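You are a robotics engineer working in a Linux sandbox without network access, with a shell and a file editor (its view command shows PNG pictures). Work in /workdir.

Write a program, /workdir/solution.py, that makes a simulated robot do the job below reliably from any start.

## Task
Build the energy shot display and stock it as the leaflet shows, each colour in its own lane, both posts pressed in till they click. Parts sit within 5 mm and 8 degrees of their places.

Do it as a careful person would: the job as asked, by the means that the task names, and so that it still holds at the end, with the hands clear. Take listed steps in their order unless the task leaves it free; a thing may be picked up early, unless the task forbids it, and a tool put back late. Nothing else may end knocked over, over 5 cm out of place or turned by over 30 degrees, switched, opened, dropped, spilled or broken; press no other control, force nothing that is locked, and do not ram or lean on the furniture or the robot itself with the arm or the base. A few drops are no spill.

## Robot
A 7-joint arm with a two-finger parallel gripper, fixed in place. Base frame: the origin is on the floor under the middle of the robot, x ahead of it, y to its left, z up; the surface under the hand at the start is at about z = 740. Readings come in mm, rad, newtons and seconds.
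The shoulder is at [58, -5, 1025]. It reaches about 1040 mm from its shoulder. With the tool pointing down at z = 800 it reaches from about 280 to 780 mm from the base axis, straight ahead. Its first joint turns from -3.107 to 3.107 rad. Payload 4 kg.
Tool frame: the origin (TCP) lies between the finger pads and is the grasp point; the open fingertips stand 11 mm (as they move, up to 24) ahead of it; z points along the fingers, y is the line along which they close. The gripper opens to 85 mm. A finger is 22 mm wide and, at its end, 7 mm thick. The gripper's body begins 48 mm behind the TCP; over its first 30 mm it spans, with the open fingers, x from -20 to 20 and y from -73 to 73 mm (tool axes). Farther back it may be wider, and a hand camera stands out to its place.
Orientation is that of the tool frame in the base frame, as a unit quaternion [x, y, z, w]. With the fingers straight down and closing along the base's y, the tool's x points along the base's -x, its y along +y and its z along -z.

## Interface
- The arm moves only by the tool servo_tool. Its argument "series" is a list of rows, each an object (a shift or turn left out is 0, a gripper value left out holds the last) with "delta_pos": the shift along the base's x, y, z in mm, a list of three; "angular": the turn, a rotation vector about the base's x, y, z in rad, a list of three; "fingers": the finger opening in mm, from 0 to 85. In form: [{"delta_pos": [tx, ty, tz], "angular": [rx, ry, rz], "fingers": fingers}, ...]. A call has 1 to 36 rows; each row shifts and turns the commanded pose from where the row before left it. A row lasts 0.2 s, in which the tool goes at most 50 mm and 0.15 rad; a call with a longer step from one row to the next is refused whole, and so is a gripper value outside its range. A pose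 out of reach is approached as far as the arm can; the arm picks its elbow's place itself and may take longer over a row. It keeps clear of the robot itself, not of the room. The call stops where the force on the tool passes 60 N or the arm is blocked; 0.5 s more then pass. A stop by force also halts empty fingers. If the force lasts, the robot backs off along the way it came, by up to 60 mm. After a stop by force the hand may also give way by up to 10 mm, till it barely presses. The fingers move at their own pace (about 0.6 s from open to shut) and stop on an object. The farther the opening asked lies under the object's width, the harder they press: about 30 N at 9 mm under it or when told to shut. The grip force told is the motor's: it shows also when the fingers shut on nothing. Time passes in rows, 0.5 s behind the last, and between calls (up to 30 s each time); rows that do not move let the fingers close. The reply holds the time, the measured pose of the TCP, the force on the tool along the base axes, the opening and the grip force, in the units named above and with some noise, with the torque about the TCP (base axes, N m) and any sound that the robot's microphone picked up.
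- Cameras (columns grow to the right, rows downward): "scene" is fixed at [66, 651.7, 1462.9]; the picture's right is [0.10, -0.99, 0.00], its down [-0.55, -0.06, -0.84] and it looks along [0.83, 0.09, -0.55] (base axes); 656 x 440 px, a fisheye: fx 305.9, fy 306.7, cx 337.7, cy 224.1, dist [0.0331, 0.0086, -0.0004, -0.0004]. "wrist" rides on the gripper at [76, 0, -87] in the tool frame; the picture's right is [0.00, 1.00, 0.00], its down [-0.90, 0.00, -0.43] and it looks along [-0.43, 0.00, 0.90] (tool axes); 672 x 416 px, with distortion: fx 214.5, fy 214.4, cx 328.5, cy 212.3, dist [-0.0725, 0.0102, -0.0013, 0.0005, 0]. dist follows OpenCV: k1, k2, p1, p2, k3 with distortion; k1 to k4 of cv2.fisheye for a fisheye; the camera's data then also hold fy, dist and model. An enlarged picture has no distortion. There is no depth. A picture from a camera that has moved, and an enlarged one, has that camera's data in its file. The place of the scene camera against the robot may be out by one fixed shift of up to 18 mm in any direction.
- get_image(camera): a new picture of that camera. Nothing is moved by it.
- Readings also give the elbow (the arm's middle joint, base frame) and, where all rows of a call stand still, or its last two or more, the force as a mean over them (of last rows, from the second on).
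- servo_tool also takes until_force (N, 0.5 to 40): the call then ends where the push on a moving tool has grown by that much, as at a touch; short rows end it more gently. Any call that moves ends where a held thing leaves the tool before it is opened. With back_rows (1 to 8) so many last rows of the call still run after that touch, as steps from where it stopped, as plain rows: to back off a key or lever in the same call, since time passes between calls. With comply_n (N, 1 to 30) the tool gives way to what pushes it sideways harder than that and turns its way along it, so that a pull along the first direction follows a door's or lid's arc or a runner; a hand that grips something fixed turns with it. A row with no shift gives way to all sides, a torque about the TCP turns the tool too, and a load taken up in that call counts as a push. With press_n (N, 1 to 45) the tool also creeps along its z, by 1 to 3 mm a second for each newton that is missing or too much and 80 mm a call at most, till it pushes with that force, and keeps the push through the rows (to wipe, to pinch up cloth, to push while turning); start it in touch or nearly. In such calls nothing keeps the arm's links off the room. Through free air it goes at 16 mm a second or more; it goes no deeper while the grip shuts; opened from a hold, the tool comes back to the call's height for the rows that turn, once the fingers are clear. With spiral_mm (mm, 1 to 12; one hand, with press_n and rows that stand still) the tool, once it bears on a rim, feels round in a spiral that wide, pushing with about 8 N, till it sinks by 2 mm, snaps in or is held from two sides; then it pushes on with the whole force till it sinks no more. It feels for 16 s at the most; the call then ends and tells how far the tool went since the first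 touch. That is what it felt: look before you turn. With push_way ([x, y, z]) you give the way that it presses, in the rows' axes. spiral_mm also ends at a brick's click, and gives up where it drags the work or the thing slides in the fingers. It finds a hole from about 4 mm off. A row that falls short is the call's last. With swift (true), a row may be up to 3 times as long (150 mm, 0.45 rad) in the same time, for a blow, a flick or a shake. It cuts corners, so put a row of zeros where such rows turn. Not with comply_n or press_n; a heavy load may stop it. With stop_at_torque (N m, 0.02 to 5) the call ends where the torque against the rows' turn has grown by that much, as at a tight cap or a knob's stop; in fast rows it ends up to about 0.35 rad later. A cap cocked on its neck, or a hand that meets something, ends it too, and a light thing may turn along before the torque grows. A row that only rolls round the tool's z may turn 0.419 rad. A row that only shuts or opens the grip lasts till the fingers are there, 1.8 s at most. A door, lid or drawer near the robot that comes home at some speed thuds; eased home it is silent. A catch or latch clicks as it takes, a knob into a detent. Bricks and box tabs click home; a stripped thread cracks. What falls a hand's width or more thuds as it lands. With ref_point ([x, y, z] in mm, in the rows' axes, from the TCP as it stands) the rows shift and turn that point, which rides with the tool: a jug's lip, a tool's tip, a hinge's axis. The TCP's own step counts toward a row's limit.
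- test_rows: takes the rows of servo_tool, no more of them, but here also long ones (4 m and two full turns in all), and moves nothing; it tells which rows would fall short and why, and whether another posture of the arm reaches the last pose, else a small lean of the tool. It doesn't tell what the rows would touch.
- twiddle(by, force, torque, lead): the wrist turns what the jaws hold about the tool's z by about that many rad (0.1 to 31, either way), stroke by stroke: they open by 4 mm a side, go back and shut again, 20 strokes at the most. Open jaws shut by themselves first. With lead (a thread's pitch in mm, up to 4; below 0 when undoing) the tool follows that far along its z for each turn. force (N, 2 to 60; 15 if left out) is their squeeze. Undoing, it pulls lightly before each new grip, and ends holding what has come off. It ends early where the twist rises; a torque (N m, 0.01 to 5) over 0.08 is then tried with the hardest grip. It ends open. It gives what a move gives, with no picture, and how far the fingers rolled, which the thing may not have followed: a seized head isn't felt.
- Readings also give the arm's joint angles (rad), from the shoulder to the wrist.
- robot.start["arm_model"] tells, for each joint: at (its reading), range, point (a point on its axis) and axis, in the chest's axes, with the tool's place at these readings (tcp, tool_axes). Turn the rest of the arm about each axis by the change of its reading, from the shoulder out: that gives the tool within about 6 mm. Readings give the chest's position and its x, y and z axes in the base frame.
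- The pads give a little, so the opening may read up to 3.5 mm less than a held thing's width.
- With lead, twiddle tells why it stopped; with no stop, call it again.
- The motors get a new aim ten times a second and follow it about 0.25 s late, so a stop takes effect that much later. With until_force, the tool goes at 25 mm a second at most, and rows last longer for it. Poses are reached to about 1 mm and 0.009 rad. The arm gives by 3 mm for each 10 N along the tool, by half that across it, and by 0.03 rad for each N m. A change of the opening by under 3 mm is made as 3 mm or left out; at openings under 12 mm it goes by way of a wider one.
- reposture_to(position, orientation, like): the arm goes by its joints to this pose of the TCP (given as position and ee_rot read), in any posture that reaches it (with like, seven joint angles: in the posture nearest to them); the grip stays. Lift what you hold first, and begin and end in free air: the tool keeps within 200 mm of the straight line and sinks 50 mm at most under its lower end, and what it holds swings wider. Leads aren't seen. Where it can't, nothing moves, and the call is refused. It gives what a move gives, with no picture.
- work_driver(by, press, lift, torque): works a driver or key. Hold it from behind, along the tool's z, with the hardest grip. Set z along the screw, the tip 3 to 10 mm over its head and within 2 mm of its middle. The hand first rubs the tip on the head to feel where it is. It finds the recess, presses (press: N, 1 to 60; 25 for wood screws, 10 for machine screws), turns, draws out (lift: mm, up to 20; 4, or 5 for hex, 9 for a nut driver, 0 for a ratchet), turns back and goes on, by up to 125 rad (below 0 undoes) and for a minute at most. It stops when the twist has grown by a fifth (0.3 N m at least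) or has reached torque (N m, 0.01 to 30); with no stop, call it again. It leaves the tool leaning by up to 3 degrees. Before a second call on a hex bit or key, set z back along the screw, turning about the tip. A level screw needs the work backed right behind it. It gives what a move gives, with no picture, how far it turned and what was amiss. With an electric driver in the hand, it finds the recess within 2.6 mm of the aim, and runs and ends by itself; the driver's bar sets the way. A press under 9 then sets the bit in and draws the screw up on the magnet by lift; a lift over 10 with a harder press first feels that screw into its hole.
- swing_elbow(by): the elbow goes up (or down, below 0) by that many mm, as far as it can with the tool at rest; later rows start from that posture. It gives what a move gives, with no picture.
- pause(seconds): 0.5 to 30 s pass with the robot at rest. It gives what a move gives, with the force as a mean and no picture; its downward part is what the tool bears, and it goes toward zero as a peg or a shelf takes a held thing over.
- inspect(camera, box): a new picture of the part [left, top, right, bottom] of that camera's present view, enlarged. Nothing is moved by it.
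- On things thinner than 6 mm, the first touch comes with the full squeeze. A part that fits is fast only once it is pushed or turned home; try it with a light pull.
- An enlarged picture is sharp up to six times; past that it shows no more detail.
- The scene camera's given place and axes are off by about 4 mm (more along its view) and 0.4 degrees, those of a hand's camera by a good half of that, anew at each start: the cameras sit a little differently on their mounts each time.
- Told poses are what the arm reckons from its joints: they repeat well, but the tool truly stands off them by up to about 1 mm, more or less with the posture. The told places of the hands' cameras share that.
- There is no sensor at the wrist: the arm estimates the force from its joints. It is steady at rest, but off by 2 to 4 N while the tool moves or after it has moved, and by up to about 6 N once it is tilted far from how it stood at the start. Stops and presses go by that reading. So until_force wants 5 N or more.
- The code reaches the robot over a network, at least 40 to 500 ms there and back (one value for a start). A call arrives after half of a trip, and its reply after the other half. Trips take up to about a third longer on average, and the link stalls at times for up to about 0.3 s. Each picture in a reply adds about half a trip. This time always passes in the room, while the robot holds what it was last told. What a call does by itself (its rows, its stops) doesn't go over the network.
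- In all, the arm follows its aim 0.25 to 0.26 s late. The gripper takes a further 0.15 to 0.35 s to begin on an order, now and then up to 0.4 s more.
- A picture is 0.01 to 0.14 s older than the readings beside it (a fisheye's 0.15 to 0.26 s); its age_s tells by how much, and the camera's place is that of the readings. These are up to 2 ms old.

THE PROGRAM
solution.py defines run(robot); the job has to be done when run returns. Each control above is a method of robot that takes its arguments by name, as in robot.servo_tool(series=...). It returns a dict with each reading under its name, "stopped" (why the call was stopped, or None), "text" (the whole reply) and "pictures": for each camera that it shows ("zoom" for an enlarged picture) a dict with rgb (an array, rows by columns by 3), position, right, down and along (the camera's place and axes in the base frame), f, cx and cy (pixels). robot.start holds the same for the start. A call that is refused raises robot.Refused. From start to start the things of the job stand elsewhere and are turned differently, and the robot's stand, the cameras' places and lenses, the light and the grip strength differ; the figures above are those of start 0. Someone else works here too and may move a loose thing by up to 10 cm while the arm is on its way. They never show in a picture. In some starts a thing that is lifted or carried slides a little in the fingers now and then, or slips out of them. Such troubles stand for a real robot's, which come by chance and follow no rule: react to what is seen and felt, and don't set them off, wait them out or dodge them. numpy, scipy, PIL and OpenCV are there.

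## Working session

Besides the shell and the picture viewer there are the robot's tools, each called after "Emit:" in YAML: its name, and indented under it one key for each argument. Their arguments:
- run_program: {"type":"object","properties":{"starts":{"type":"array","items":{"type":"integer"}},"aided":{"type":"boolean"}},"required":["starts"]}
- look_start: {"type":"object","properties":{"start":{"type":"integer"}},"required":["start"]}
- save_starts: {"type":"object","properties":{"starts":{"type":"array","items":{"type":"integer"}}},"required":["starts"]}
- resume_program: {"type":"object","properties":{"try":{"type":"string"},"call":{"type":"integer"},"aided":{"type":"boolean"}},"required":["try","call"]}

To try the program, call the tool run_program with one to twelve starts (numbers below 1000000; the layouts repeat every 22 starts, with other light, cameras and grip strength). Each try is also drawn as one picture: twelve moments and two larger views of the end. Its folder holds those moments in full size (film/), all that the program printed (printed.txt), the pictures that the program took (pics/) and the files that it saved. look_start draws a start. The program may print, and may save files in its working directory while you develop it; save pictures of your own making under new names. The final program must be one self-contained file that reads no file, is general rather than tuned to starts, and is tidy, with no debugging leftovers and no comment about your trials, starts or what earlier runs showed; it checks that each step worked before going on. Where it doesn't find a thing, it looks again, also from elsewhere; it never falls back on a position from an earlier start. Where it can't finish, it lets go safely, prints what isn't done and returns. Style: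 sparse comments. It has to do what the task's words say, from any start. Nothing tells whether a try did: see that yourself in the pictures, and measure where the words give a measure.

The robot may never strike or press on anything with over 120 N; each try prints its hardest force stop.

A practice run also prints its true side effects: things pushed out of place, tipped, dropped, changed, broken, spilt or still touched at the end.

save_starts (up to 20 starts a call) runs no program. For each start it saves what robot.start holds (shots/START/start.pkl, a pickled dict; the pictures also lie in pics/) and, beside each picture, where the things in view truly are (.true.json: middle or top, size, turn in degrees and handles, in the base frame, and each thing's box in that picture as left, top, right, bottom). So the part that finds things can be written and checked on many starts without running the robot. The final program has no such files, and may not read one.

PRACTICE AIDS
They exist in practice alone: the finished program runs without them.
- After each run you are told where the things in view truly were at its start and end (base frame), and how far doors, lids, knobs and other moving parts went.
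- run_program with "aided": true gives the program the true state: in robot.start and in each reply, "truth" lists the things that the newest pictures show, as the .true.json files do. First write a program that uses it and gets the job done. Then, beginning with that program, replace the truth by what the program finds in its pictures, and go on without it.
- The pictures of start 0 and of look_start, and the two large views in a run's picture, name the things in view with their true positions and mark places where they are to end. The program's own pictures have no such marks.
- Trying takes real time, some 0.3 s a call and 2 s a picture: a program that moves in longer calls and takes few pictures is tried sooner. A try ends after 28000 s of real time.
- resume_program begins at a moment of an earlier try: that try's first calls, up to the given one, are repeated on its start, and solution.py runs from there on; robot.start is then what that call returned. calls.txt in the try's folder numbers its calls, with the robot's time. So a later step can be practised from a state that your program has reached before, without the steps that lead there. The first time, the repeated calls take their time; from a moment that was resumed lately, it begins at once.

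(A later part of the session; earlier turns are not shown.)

View /workdir/v/starts0.png

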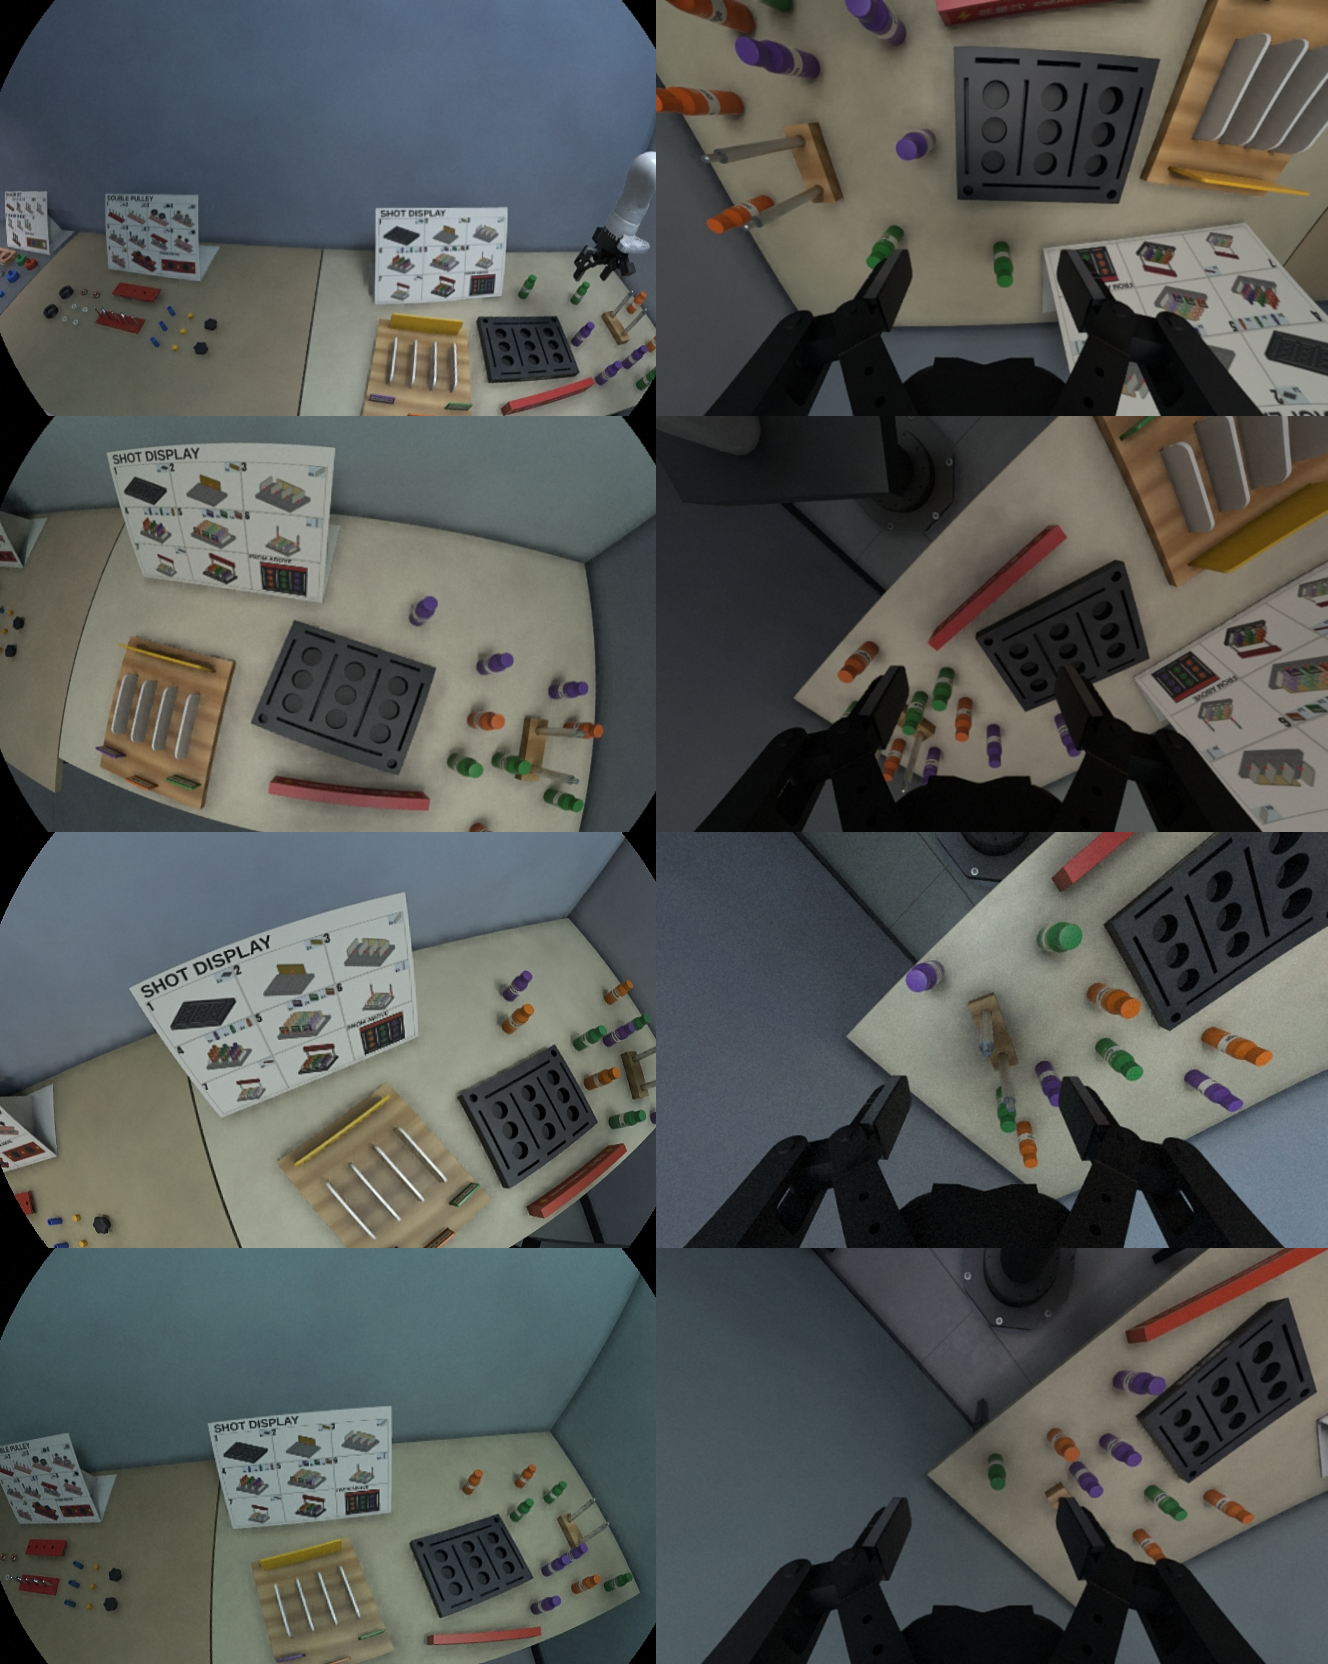

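View /workdir/v/starts1.png

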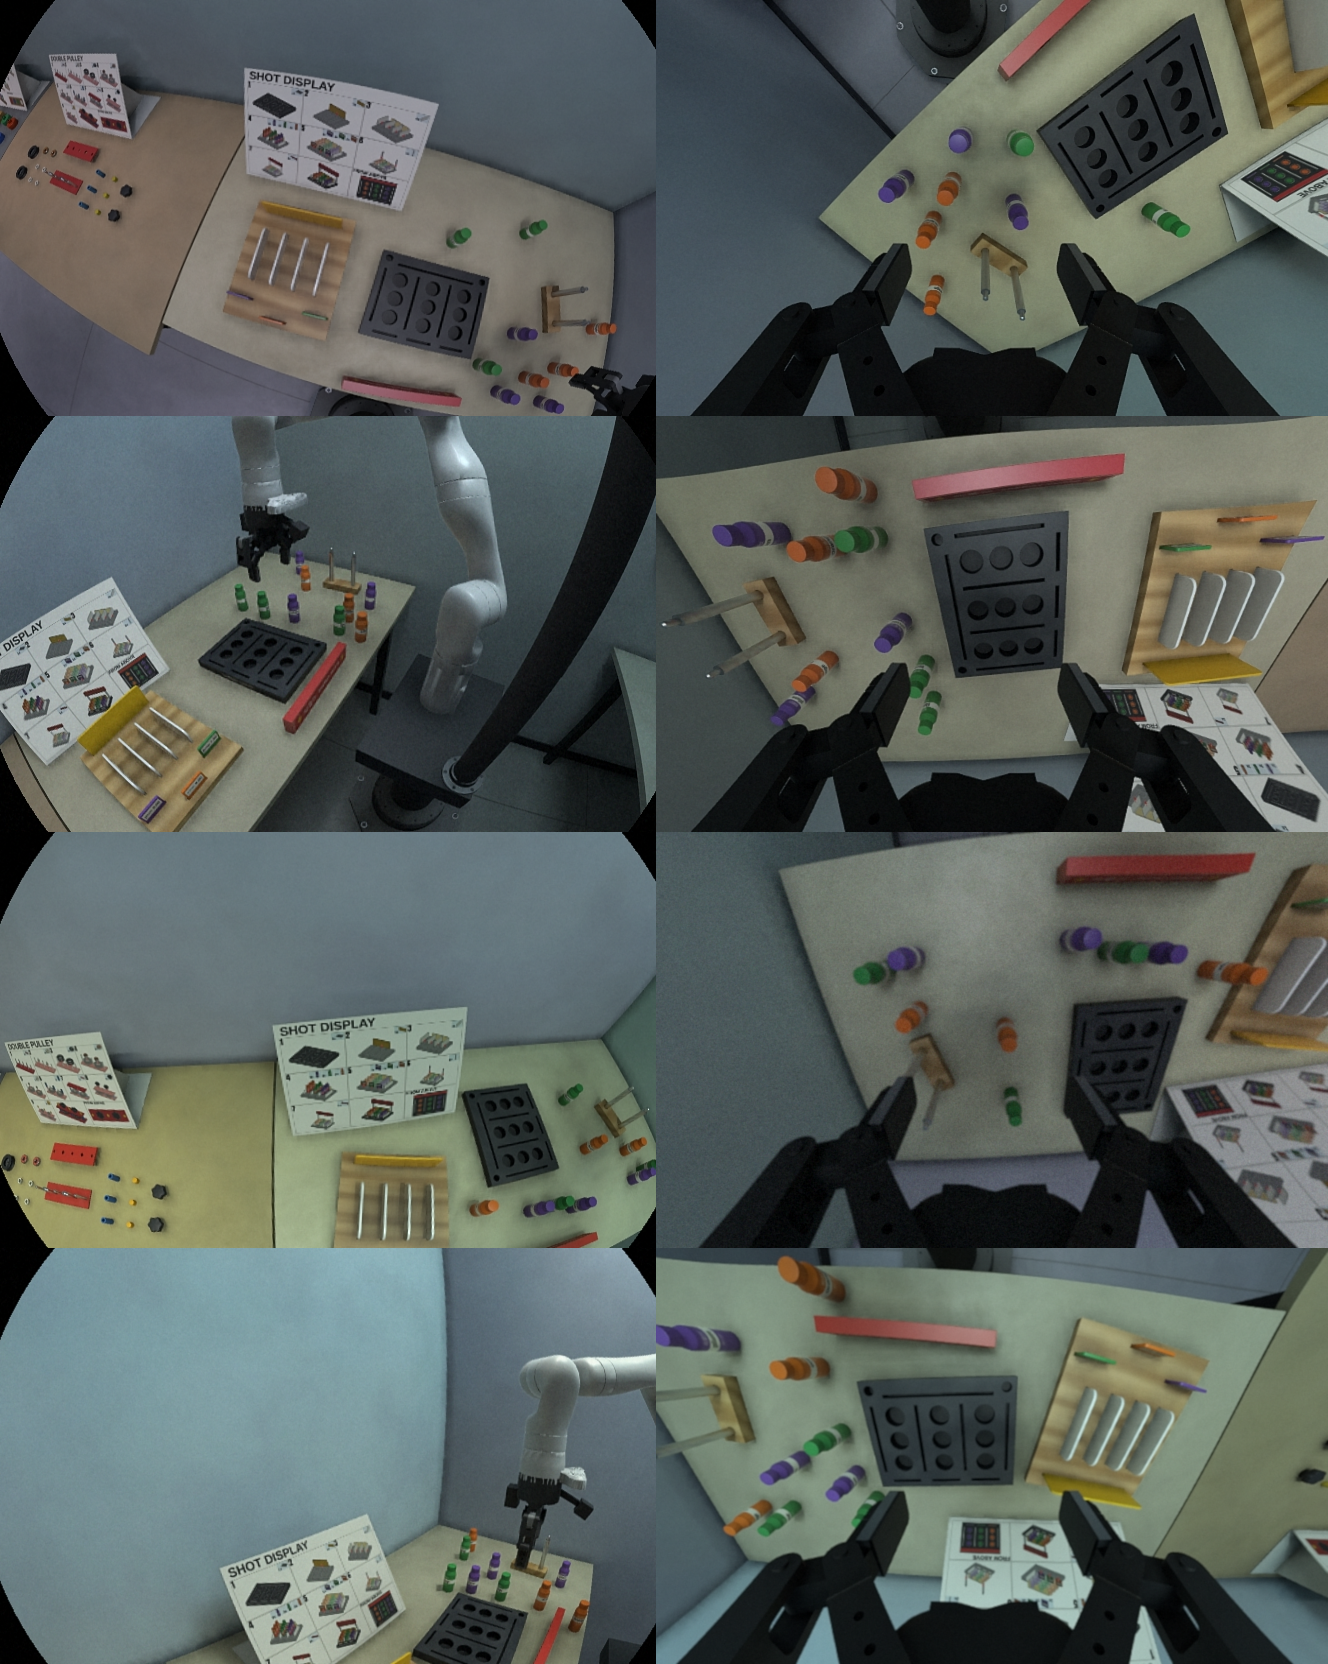

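View /workdir/v/starts4.png

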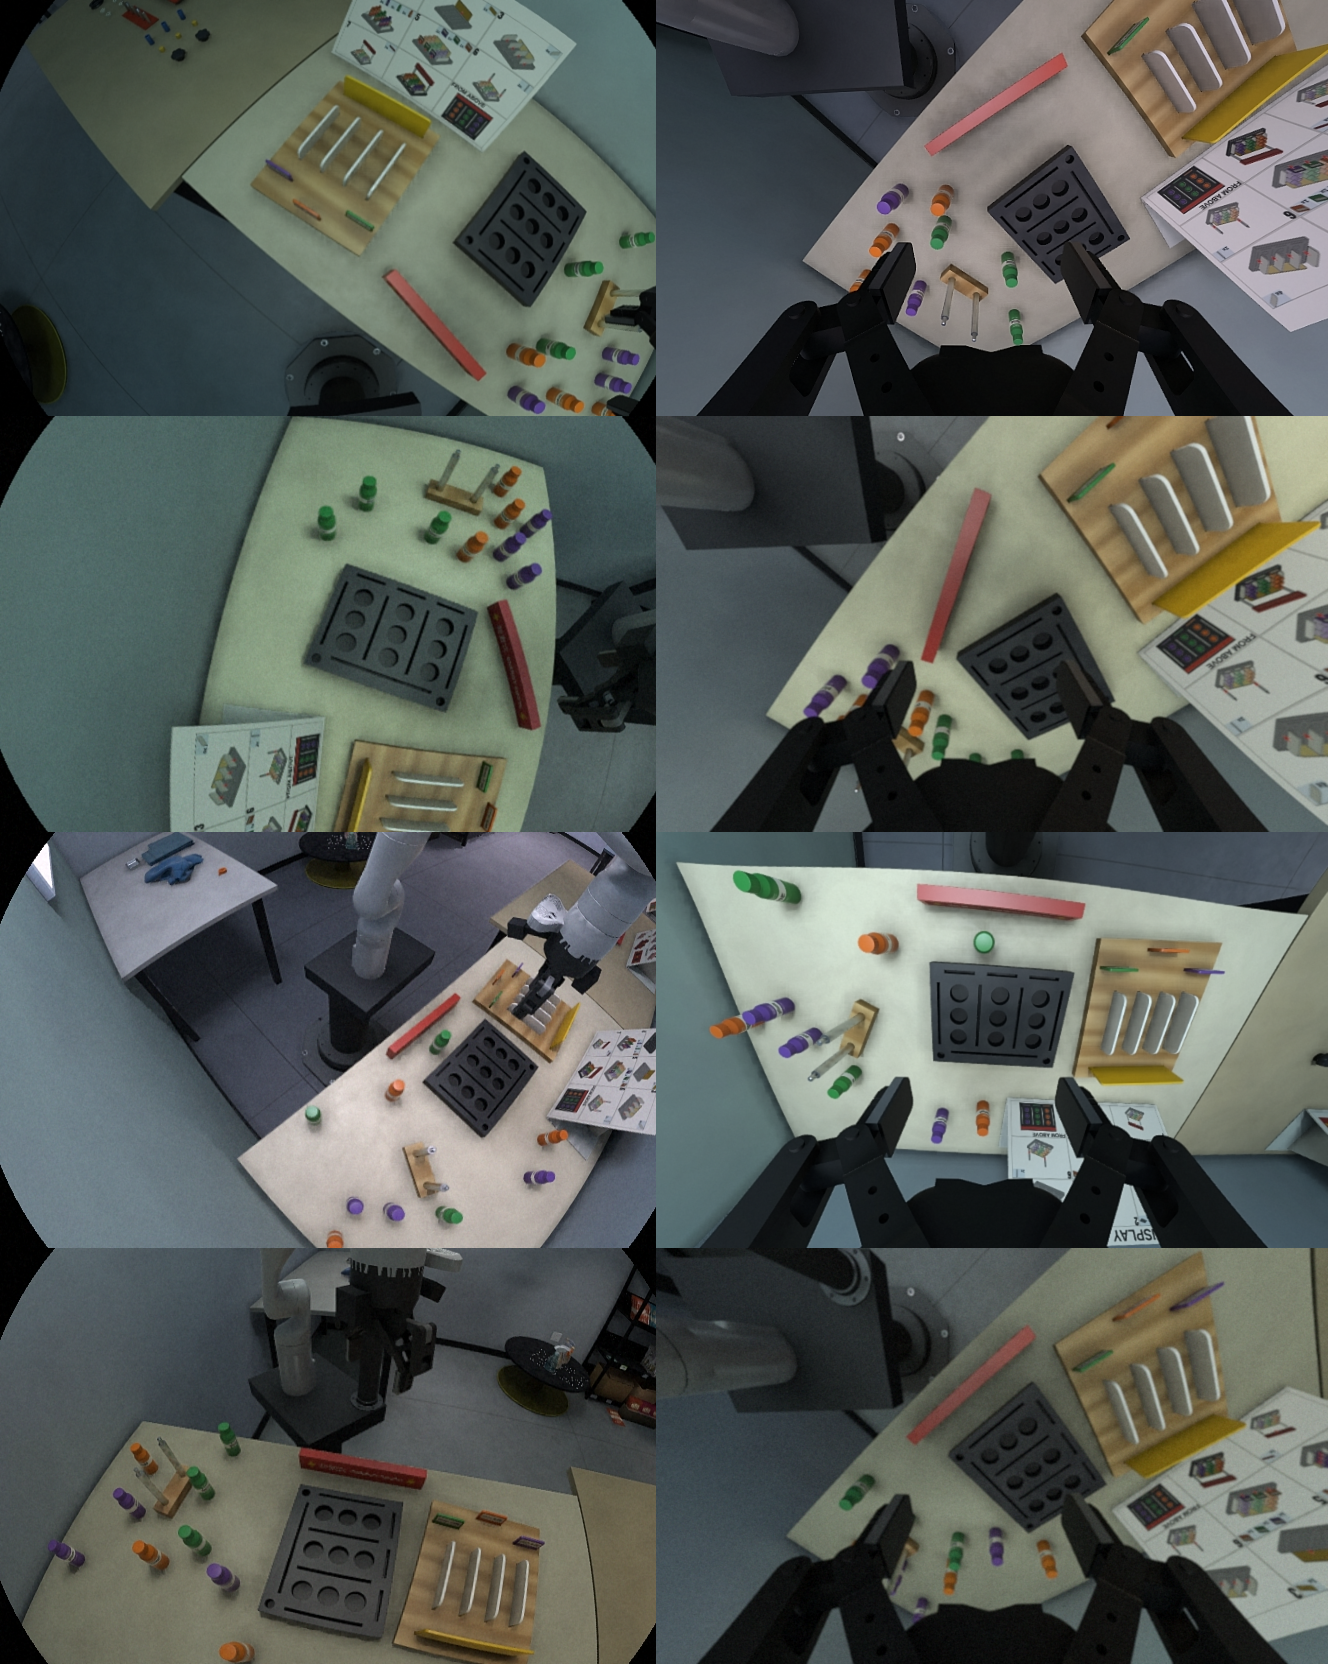

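```bash
cd /workdir; cat > solution.py <<'EOF'
import numpy as np, pickle
def run(robot):
    print(robot.start.get('truth'))
    for i,b in enumerate([[105,25,340,200],[115,45,195,100],[180,42,260,100],[250,42,335,105],[118,92,195,145],[180,92,260,148],[250,97,330,152],[130,138,200,185],[185,140,260,192],[245,143,325,198]]):
        r=robot.inspect(camera='scene',box=b)
        p=r['pictures']['zoom']
        print(r['text'] if i==0 else '',{k:(v if k!='rgb' else v.shape) for k,v in p.items()})
    r=robot.inspect(camera='wrist',box=[300,130,500,300])
    p=r['pictures']['zoom']
    print(r['text'],{k:(v if k!='rgb' else v.shape) for k,v in p.items()}, r.keys())
    r=robot.get_image(camera='wrist')
    print(r['text'],r.keys())
    r=robot.servo_tool(series=[{'delta_pos':[10,0,0]}])
    print(r['text'],r.keys(),r['pictures'].keys())
    r=robot.test_rows(series=[{'delta_pos':[600,300,0]}])
    print(r)
    r=robot.test_rows(series=[{'delta_pos':[60,30,0]}])
    print(r)
    print([a for a in dir(robot) if not a.startswith('_')])
EOF
```

```text
(no output)
```

Emit:
run_program:
  starts: [1]
  aided: true

```text
start 1: the program ran to its end; ended at 4 s after 15 calls; force stops 0; side effects: none; picture: runs/002_start1/film.png
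truly, at the start (base frame, mm): display foot middle [417.0, 511.0, 750.0], turned 120.0 degrees; lane divider middle [64.0, 755.0, 769.0], turned 39.0 degrees; lane divider middle [95.0, 716.0, 769.0], turned 39.0 degrees; lane divider middle [127.0, 677.0, 769.0], turned 39.0 degrees; lane divider middle [158.0, 638.0, 769.0], turned 39.0 degrees; yellow panel middle [200.0, 769.0, 782.0], turned -51.0 degrees; header sign middle [308.0, 366.0, 761.0], turned 133.0 degrees; orange price tag middle [-1.0, 605.0, 766.0], turned -51.0 degrees; orange shot bottle middle [432.0, 129.0, 783.0], turned -70.0 degrees; orange shot bottle middle [720.0, 136.0, 783.0], turned -126.0 degrees; orange shot bottle middle [573.0, 315.0, 783.0], turned 102.0 degrees; green price tag middle [81.0, 559.0, 766.0], turned -51.0 degrees; green shot bottle middle [557.0, 215.0, 783.0], turned -40.0 degrees; green shot bottle middle [491.0, 279.0, 783.0], turned -83.0 degrees; green shot bottle middle [592.0, 58.0, 783.0], turned 18.0 degrees; purple price tag middle [-30.0, 696.0, 766.0], turned -51.0 degrees
truly, at the end (base frame, mm): display foot middle [417.0, 511.0, 750.0], turned 120.0 degrees; lane divider middle [64.0, 755.0, 769.0], turned 39.0 degrees; lane divider middle [95.0, 716.0, 769.0], turned 39.0 degrees; lane divider middle [127.0, 677.0, 769.0], turned 39.0 degrees; lane divider middle [158.0, 638.0, 769.0], turned 39.0 degrees; yellow panel middle [200.0, 769.0, 782.0], turned -51.0 degrees; header sign middle [308.0, 366.0, 761.0], turned 133.0 degrees; orange price tag middle [-1.0, 605.0, 766.0], turned -51.0 degrees; orange shot bottle middle [432.0, 129.0, 783.0], turned -70.0 degrees; orange shot bottle middle [720.0, 136.0, 783.0], turned -126.0 degrees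; orange shot bottle middle [573.0, 315.0, 783.0], turned 102.0 degrees; green price tag middle [81.0, 559.0, 766.0], turned -51.0 degrees; green shot bottle middle [557.0, 215.0, 783.0], turned -40.0 degrees; green shot bottle middle [491.0, 279.0, 783.0], turned -83.0 degrees; green shot bottle middle [592.0, 58.0, 783.0], turned 18.0 degrees; purple price tag middle [-30.0, 696.0, 766.0], turned -51.0 degrees
-51.0, 'tilt': 0, 'foot_top_z': [741.0, 791.0]}], 'pictures': {}}
{'stopped': None, 'text': 'every row is in reach', 'every row is in reach': '', 'truth': [{'name': 'display foot', 'centre': [417.0, 511.0, 750.0], 'size': [272.0, 210.0, 28.0], 'yaw': 120.0, 'tilt': 0, 'foot_top_z': [736.0, 764.0]}, {'name': 'lane divider', 'centre': [64.0, 755.0, 769.0], 'size': [130.0, 5.0, 56.0], 'yaw': 39.0, 'tilt': 0, 'foot_top_z': [741.0, 797.0]}, {'name': 'lane divider', 'centre': [95.0, 716.0, 769.0], 'size': [130.0, 5.0, 56.0], 'yaw': 39.0, 'tilt': 0, 'foot_top_z': [741.0, 797.0]}, {'name': 'lane divider', 'centre': [127.0, 677.0, 769.0], 'size': [130.0, 5.0, 56.0], 'yaw': 39.0, 'tilt': 0, 'foot_top_z': [741.0, 797.0]}, {'name': 'lane divider', 'centre': [158.0, 638.0, 769.0], 'size': [130.0, 5.0, 56.0], 'yaw': 39.0, 'tilt': 0, 'foot_top_z': [741.0, 797.0]}, {'name': 'yellow panel', 'centre': [200.0, 769.0, 782.0], 'size': [190.0, 5.0, 82.0], 'yaw': -51.0, 'tilt': 0, 'foot_top_z': [741.0, 823.0]}, {'name': 'header sign', 'centre': [308.0, 366.0, 761.0], 'size': [268.0, 22.0, 50.0], 'yaw': 133.0, 'tilt': 0, 'foot_top_z': [736.0, 786.0]}, {'name': 'orange price tag', 'centre': [-1.0, 605.0, 766.0], 'size': [56.0, 5.0, 50.0], 'yaw': -51.0, 'tilt': 0, 'foot_top_z': [741.0, 791.0]}, {'name': 'orange shot bottle', 'centre': [432.0, 129.0, 783.0], 'size': [34.0, 34.0, 94.0], 'yaw':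 -70.0, 'tilt': 0, 'foot_top_z': [736.0, 830.0]}, {'name': 'orange shot bottle', 'centre': [720.0, 136.0, 783.0], 'size': [34.0, 34.0, 94.0], 'yaw': -126.0, 'tilt': 0, 'foot_top_z': [736.0, 830.0]}, {'name': 'orange shot bottle', 'centre': [573.0, 315.0, 783.0], 'size': [34.0, 34.0, 94.0], 'yaw': 102.0, 'tilt': 0, 'foot_top_z': [736.0, 830.0]}, {'name': 'green price tag', 'centre': [81.0, 559.0, 766.0], 'size': [56.0, 5.0, 50.0], 'yaw': -51.0, 'tilt': 0, 'foot_top_z': [741.0, 791.0]}, {'name': 'green shot bottle', 'centre': [557.0, 215.0, 783.0], 'size': [34.0, 34.0, 94.0], 'yaw': -40.0, 'tilt': 0, 'foot_top_z': [736.0, 830.0]}, {'name': 'green shot bottle', 'centre': [491.0, 279.0, 783.0], 'size': [34.0, 34.0, 94.0], 'yaw': -83.0, 'tilt': 0, 'foot_top_z': [736.0, 830.0]}, {'name': 'green shot bottle', 'centre': [592.0, 58.0, 783.0], 'size': [34.0, 34.0, 94.0], 'yaw': 18.0, 'tilt': 0, 'foot_top_z': [736.0, 830.0]}, {'name': 'purple price tag', 'centre': [-30.0, 696.0, 766.0], 'size': [56.0, 5.0, 50.0], 'yaw': -51.0, 'tilt': 0, 'foot_top_z': [741.0, 791.0]}], 'pictures': {}}
['Refused', 'start']
```

```bash
cd /workdir; ls runs runs/002_start1 runs/002_start1/pics; cut -c1-700 runs/002_start1/printed.txt | tail -n +2; cat runs/002_start1/calls.txt
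```

```text
runs:
002_start1

runs/002_start1:
calls.txt
film
film.png
pics
printed.txt
solution.py

runs/002_start1/pics:
000_scene.json
000_scene.png
000_wrist.json
000_wrist.png
001_zoom.json
001_zoom.png
002_zoom.json
002_zoom.png
003_zoom.json
003_zoom.png
004_zoom.json
004_zoom.png
005_zoom.json
005_zoom.png
006_zoom.json
006_zoom.png
007_zoom.json
007_zoom.png
008_zoom.json
008_zoom.png
009_zoom.json
009_zoom.png
010_zoom.json
010_zoom.png
011_zoom.json
011_zoom.png
012_wrist.json
012_wrist.png
1.94 times; it has an f, cx and cy of its own {'position': array([ 403.2,  503.9, 1291.4]), 'right': array([ 0.7761, -0.6307,  0.    ]), 'down': array([-0.6088, -0.7491, -0.2611]), 'along': array([ 0.1647,  0.2027, -0.9653]), 'f': 594.2, 'cx': 650.8, 'cy': 628.9, 'age_s': 0.219, 'rgb': (656, 656, 3)}
 {'position': array([ 403.2,  503.9, 1291.4]), 'right': array([ 0.7761, -0.6307,  0.    ]), 'down': array([-0.6088, -0.7491, -0.2611]), 'along': array([ 0.1647,  0.2027, -0.9653]), 'f': 1414.6, 'cx': 1401.6, 'cy': 1213.2, 'age_s': 0.239, 'rgb': (656, 656, 3)}
 {'position': array([ 403.2,  503.9, 1291.4]), 'right': array([ 0.7761, -0.6307,  0.    ]), 'down': array([-0.6088, -0.7491, -0.2611]), 'along': array([ 0.1647,  0.2027, -0.9653]), 'f': 1812.7, 'cx': 1149.9, 'cy': 1383.9, 'age_s': 0.225, 'rgb': (656, 656, 3)}
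 {'position': array([ 403.2,  503.9, 1291.4]), 'right': array([ 0.7761, -0.6307,  0.    ]), 'down': array([-0.6088, -0.7491, -0.2611]), 'along': array([ 0.1647,  0.2027, -0.9653]), 'f': 2045.0, 'cx': 675.0, 'cy': 1442.5, 'age_s': 0.232, 'rgb': (656, 656, 3)}
 {'position': array([ 403.2,  503.9, 1291.4]), 'right': array([ 0.7761, -0.6307,  0.    ]), 'down': array([-0.6088, -0.7491, -0.2611]), 'along': array([ 0.1647,  0.2027, -0.9653]), 'f': 1629.6, 'cx': 1487.3, 'cy': 1003.5, 'age_s': 0.208, 'rgb': (656, 656, 3)}
 {'position': array([ 403.2,  503.9, 1291.4]), 'right': array([ 0.7761, -0.6307,  0.    ]), 'down': array([-0.6088, -0.7491, -0.2611]), 'along': array([ 0.1647,  0.2027, -0.9653]), 'f': 1970.9, 'cx': 1176.3, 'cy': 1073.2, 'age_s': 0.238, 'rgb': (656, 656, 3)}
 {'position': array([ 403.2,  503.9, 1291.4]), 'right': array([ 0.7761, -0.6307,  0.    ]), 'down': array([-0.6088, -0.7491, -0.2611]), 'along': array([ 0.1647,  0.2027, -0.9653]), 'f': 2301.4, 'cx': 714.5, 'cy': 1119.1, 'age_s': 0.234, 'rgb': (656, 656, 3)}
 {'position': array([ 403.2,  503.9, 1291.4]), 'right': array([ 0.7761, -0.6307,  0.    ]), 'down': array([-0.6088, -0.7491, -0.2611]), 'along': array([ 0.1647,  0.2027, -0.9653]), 'f': 1989.6, 'cx': 1615.0, 'cy': 797.2, 'age_s': 0.21, 'rgb': (656, 656, 3)}
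 {'position': array([ 403.2,  503.9, 1291.4]), 'right': array([ 0.7761, -0.6307,  0.    ]), 'down': array([-0.6088, -0.7491, -0.2611]), 'along': array([ 0.1647,  0.2027, -0.9653]), 'f': 2238.3, 'cx': 1237.8, 'cy': 787.9, 'age_s': 0.206, 'rgb': (656, 656, 3)}
 {'position': array([ 403.2,  503.9, 1291.4]), 'right': array([ 0.7761, -0.6307,  0.    ]), 'down': array([-0.6088, -0.7491, -0.2611]), 'along': array([ 0.1647,  0.2027, -0.9653]), 'f': 2368.2, 'cx': 754.2, 'cy': 757.9, 'age_s': 0.236, 'rgb': (656, 656, 3)}
2.31 times; it has an f, cx and cy of its own {'position': array([ 216.2,  355.7, 1102. ]), 'right': array([ 3.e-04,  1.e+00, -7.e-04]), 'down': array([9.029e-01, 1.000e-04, 4.298e-01]), 'along': array([ 4.298e-01, -8.000e-04, -9.029e-01]), 'f': 495.4, 'cx': 159.3, 'cy': 200.2, 'age_s': 0.02, 'rgb': (416, 672, 3)} dict_keys(['stopped', 'text', '2.31 times; it has an f, cx and cy of its own', 'truth', 'pictures'])
taken dict_keys(['stopped', 'text', 'taken', 'truth', 'pictures'])
clock: 3.5
position: [301.9, 355.3, 1015.6]
ee_rot: [0.0, 1.0, 0.0, 0.0]
force: [-1.4, 2.3, 1.7]
moment: [-0.33, -0.31, 0.04]
finger_gap: 85.1
finger_force: 0.1
joint angles: [0.963, 0.319, -0.009, 1.574, 0.002, 1.25, 2.169]
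elbow: [140.0, 105.1, 1424.1]
joints allow a turn about the tool's z of: [6.283, -1.047]
chest position: [-0.1, 0.1, 1024.7]
chest axes: [[1.0, 0.0, 0.0], [0.0, 1.0, 0.0], [0.0, 0.0, 1.0]] dict_keys(['stopped', 'text', 'clock', 'position', 'ee_rot', 'force', 'moment', 'finger_gap', 'finger_force', 'joint angles', 'elbow', "joints allow a turn about the tool's z of", 'chest position', 'chest axes', 'truth', 'pictures']) dict_keys([])
{'stopped': None, 'text': 'would fall short: row 1 (row 1: joint 4 at its end (1 is at the shoulder); short by 408.0 mm and 0.0 rad; no clear posture reaches the last pose from here)', 'would fall short': 'row 1 (row 1: joint 4 at its end (1 is at the shoulder); short by 408.0 mm and 0.0 rad; no clear posture reaches the last pose from here)', 'truth': [{'name': 'display foot', 'centre': [417.0, 511.0, 750.0], 'size': [272.0, 210.0, 28.0], 'yaw': 120.0, 'tilt': 0, 'foot_top_z': [736.0, 764.0]}, {'name': 'lane divider', 'centre': [64.0, 755.0, 769.0], 'size': [130.0, 5.0, 56.0], 'yaw': 39.0, 'tilt': 0, 'foot_top_z': [741.0, 797.0]}, {'name': 'lane divider', 'centre': [95.0, 716.0, 769.0], 'si
{'stopped': None, 'text': 'every row is in reach', 'every row is in reach': '', 'truth': [{'name': 'display foot', 'centre': [417.0, 511.0, 750.0], 'size': [272.0, 210.0, 28.0], 'yaw': 120.0, 'tilt': 0, 'foot_top_z': [736.0, 764.0]}, {'name': 'lane divider', 'centre': [64.0, 755.0, 769.0], 'size': [130.0, 5.0, 56.0], 'yaw': 39.0, 'tilt': 0, 'foot_top_z': [741.0, 797.0]}, {'name': 'lane divider', 'centre': [95.0, 716.0, 769.0], 'size': [130.0, 5.0, 56.0], 'yaw': 39.0, 'tilt': 0, 'foot_top_z': [741.0, 797.0]}, {'name': 'lane divider', 'centre': [127.0, 677.0, 769.0], 'size': [130.0, 5.0, 56.0], 'yaw': 39.0, 'tilt': 0, 'foot_top_z': [741.0, 797.0]}, {'name':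 'lane divider', 'centre': [158.0, 63
['Refused', 'start']
1 0.1 s inspect
2 0.3 s inspect
3 0.5 s inspect
4 0.8 s inspect
5 1.0 s inspect
6 1.2 s inspect
7 1.4 s inspect
8 1.7 s inspect
9 1.9 s inspect
10 2.1 s inspect
11 2.4 s inspect
12 2.6 s get_image
13 3.5 s servo_tool
14 3.6 s test_rows
15 3.8 s test_rows
```

```bash
cd /workdir; python3 -c "
import cv2,numpy as np
I=[cv2.imread(f'runs/002_start1/pics/{i:03d}_zoom.png') for i in range(2,11)]
cv2.imwrite('v/leaf.png',np.vstack([np.hstack(I[3*k:3*k+3]) for k in range(3)]))
"
```

```text
(no output)
```

View /workdir/v/leaf.png

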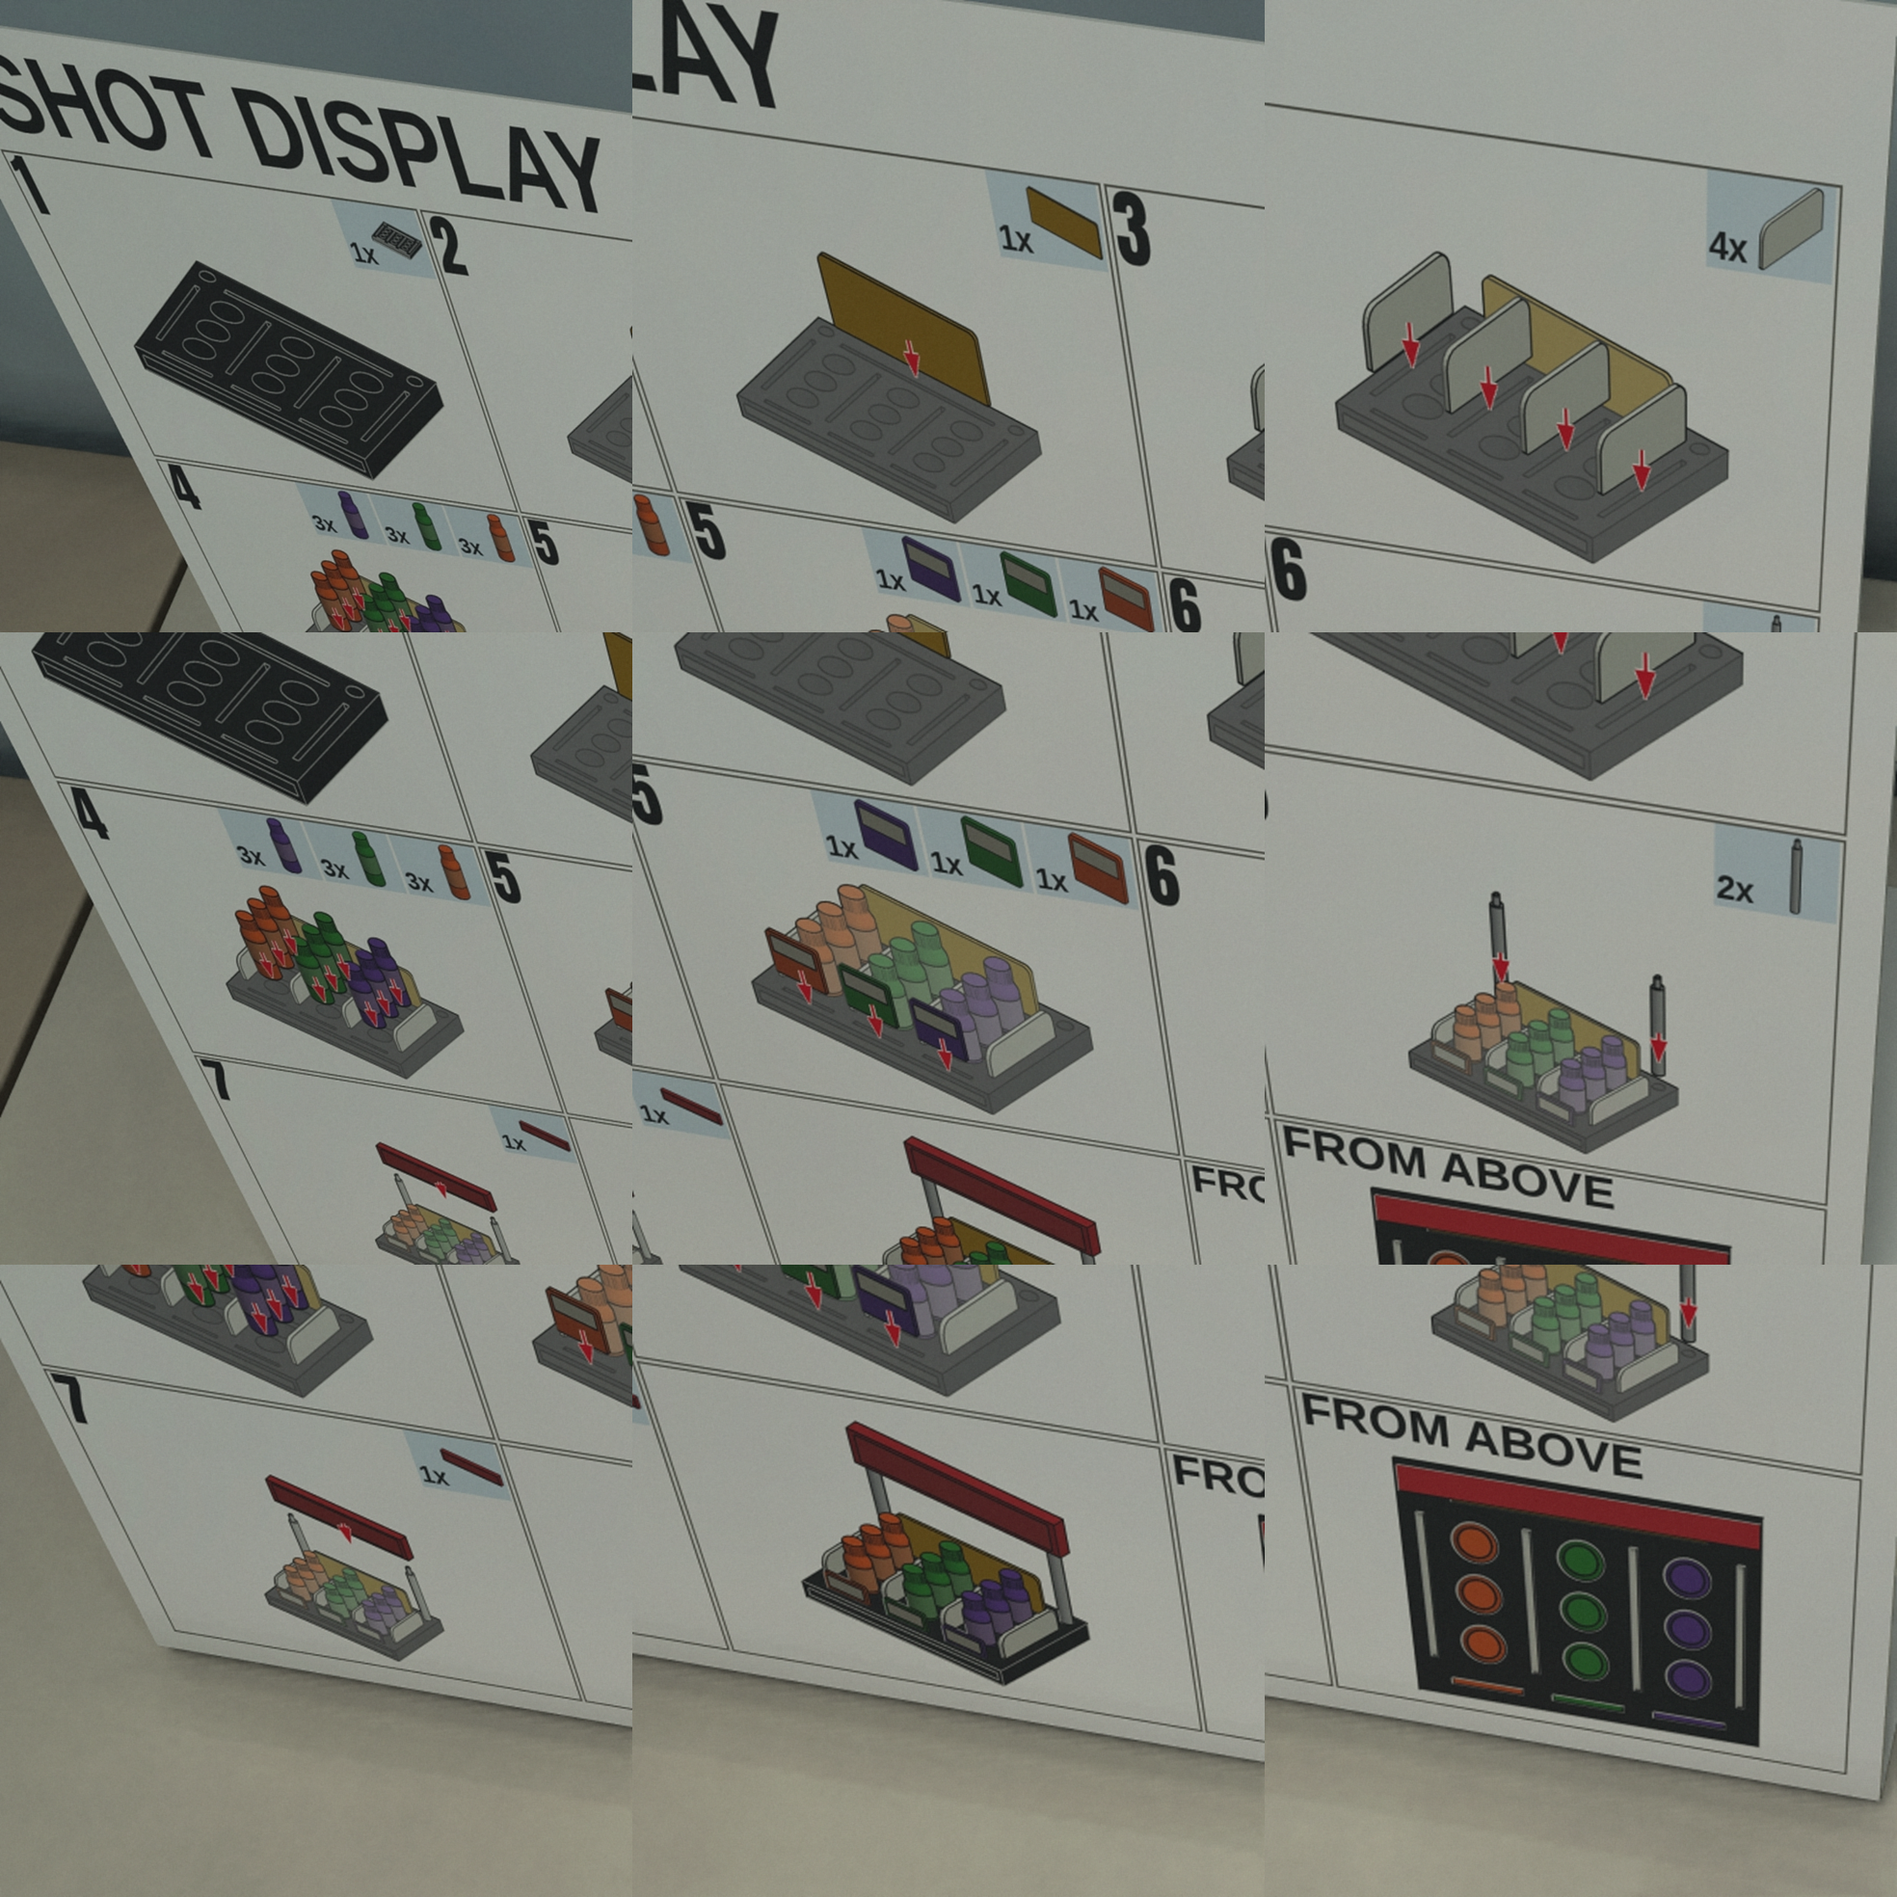

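```bash
cd /workdir; mkdir -p dev
cat > dev/xlib.py <<'EOF'
import numpy as np, pickle
from scipy.spatial.transform import Rotation as Rot
def Rz(a): return Rot.from_rotvec([0,0,a]).as_matrix()
def tool(yaw,tilt=0.0):
    # yaw: heading of tool x (camera side)
    return Rz(yaw)@np.diag([1.,-1,-1])@Rot.from_rotvec([0,tilt,0]).as_matrix()
class X:
    def __init__(s,robot):
        s.r=robot; s.last=robot.start; s.log=[]
    @property
    def p(s): return np.array(s.last['position'])
    @property
    def R(s): return Rot.from_quat(s.last['ee_rot']).as_matrix()
    def say(s,tag=''):
        l=s.last
        ex={k:v for k,v in l.items() if k not in('text','truth','pictures','chest position','chest axes','elbow','position','ee_rot','force','moment','finger_gap','finger_force','joint angles','clock',"joints allow a turn about the tool's z of") and v is not None}
        print(tag,'t',l['clock'],l['position'],'F',l['force'],'g',l['finger_gap'],l['finger_force'],'q',l['joint angles'],ex)
    def servo(s,rows,**k):
        s.last=s.r.servo_tool(series=rows,**k); return s.last
    def go(s,p,R=None,f=None,step=40,hold=0,**k):
        R=s.R if R is None else R
        d=np.array(p,float)-s.p; w=Rot.from_matrix(R@s.R.T).as_rotvec()
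        n=int(max(1,np.ceil(np.linalg.norm(d)/step),np.ceil(np.linalg.norm(w)/0.14)))
        rows=[{'delta_pos':(d/n).tolist(),'angular':(w/n).tolist()} for _ in range(n)]+[{}]*hold
        if f is not None: rows[0]['fingers']=f
        s.servo(rows,**k)
        print('  err',np.round(s.p-p,1),np.round(Rot.from_matrix(R@s.R.T).as_rotvec(),4),s.last['stopped'])
        return s.last
    def repo(s,p,R,like=None):
        k={} if like is None else {'like':list(map(float,like))}
        s.last=s.r.reposture_to(position=list(map(float,p)),orientation=Rot.from_matrix(R).as_quat().tolist(),**k)
    def pic(s,box=None,cam='wrist',tag=''):
        r=s.r.get_image(camera=cam) if box is None else s.r.inspect(camera=cam,box=[int(v) for v in box])
        P=dict(list(r['pictures'].values())[0]); P['tcp']=s.p; P['R']=s.R; P['tag']=tag; P['q']=s.last['joint angles']; P['gap']=s.last['finger_gap']
        s.log.append(P); s.truth=r.get('truth'); return P
    def px(s,w):
        import cv2
        c=s.r.start['pictures']['wrist']; R0=Rot.from_quat(s.r.start['ee_rot']).as_matrix()
        C=s.R@R0.T@np.array([c['right'],c['down'],c['along']]).T; o=s.p+s.R@R0.T@(c['position']-np.array(s.r.start['position']))
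        v=C.T@(np.array(w,float)-o)
        return cv2.projectPoints(v[None],np.zeros(3),np.zeros(3),np.array([[c['f'],0,c['cx']],[0,c['fy'],c['cy']],[0,0,1]]),np.array(c['dist'],float))[0].ravel()
    def zoom(s,w,z,tag=''):
        u,v=s.px(w); a,b=336/z,208/z
        u=np.clip(u,a,672-a); v=np.clip(v,b,416-b)
        return s.pic([u-a,v-b,u+a,v+b],tag=tag)
    def save(s): pickle.dump(s.log,open('log.pkl','wb'))
EOF
cat dev/xlib.py > solution.py; cat >> solution.py <<'EOF'
def run(robot):
    x=X(robot); x.say()
    x.repo([480,100,1030],tool(0.2),[0.2,0.6,0,1.4,0,1.2,0]); x.say()
    F=np.array([493,165,768.])
    for yaw in (0.0,1.57,2.9,1.57,0,-1.57):
        R=tool(yaw)
        x.go(F+R[:,0]*(-30)+[0,0,130],R); x.say()
        x.go(F+R[:,0]*(-30)+[0,0,130],R)
        if not any(p['tag']=='foot%.1f'%yaw for p in x.log):
            x.pic(tag='foot%.1f'%yaw)
            for a in (-55,55):
                for b in (-70,70): x.zoom(F+[a,b,0],2.6,tag='footz')
    x.go([400,165,1000],tool(0))
    # header, both sides
    x.go([400,150,830],tool(0)); x.pic(tag='hdr_back'); x.zoom([326,149,765],2)
    x.go([330,300,950],tool(0.5))
    x.go([370,480,860],tool(0)); x.say(); x.pic(tag='tags_back'); x.zoom([291,494,770],3)
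    x.go([580,470,900],tool(0)); x.say(); x.pic(tag='panel_back')
    x.go([300,480,900],tool(1.5)); x.pic(tag='rack_side')
    x.go([260,480,830],tool(3.04)); x.say(); x.pic(tag='tags_front'); x.zoom([317,403,770],4); x.zoom([550,468,786],4)
    x.go([460,480,860],tool(3.04)); x.say(); x.pic(tag='panel_front'); x.zoom([550,468,786],2)
    x.go([430,300,1050],tool(1.5)); x.go([450,0,1050],tool(1.5)); x.pic(tag='posts_far')
    x.go([500,-100,980],tool(1.5)); x.say(); x.pic(tag='posts'); x.zoom([520,-240,830],2)
    x.save()
EOF
```

```text
(no output)
```

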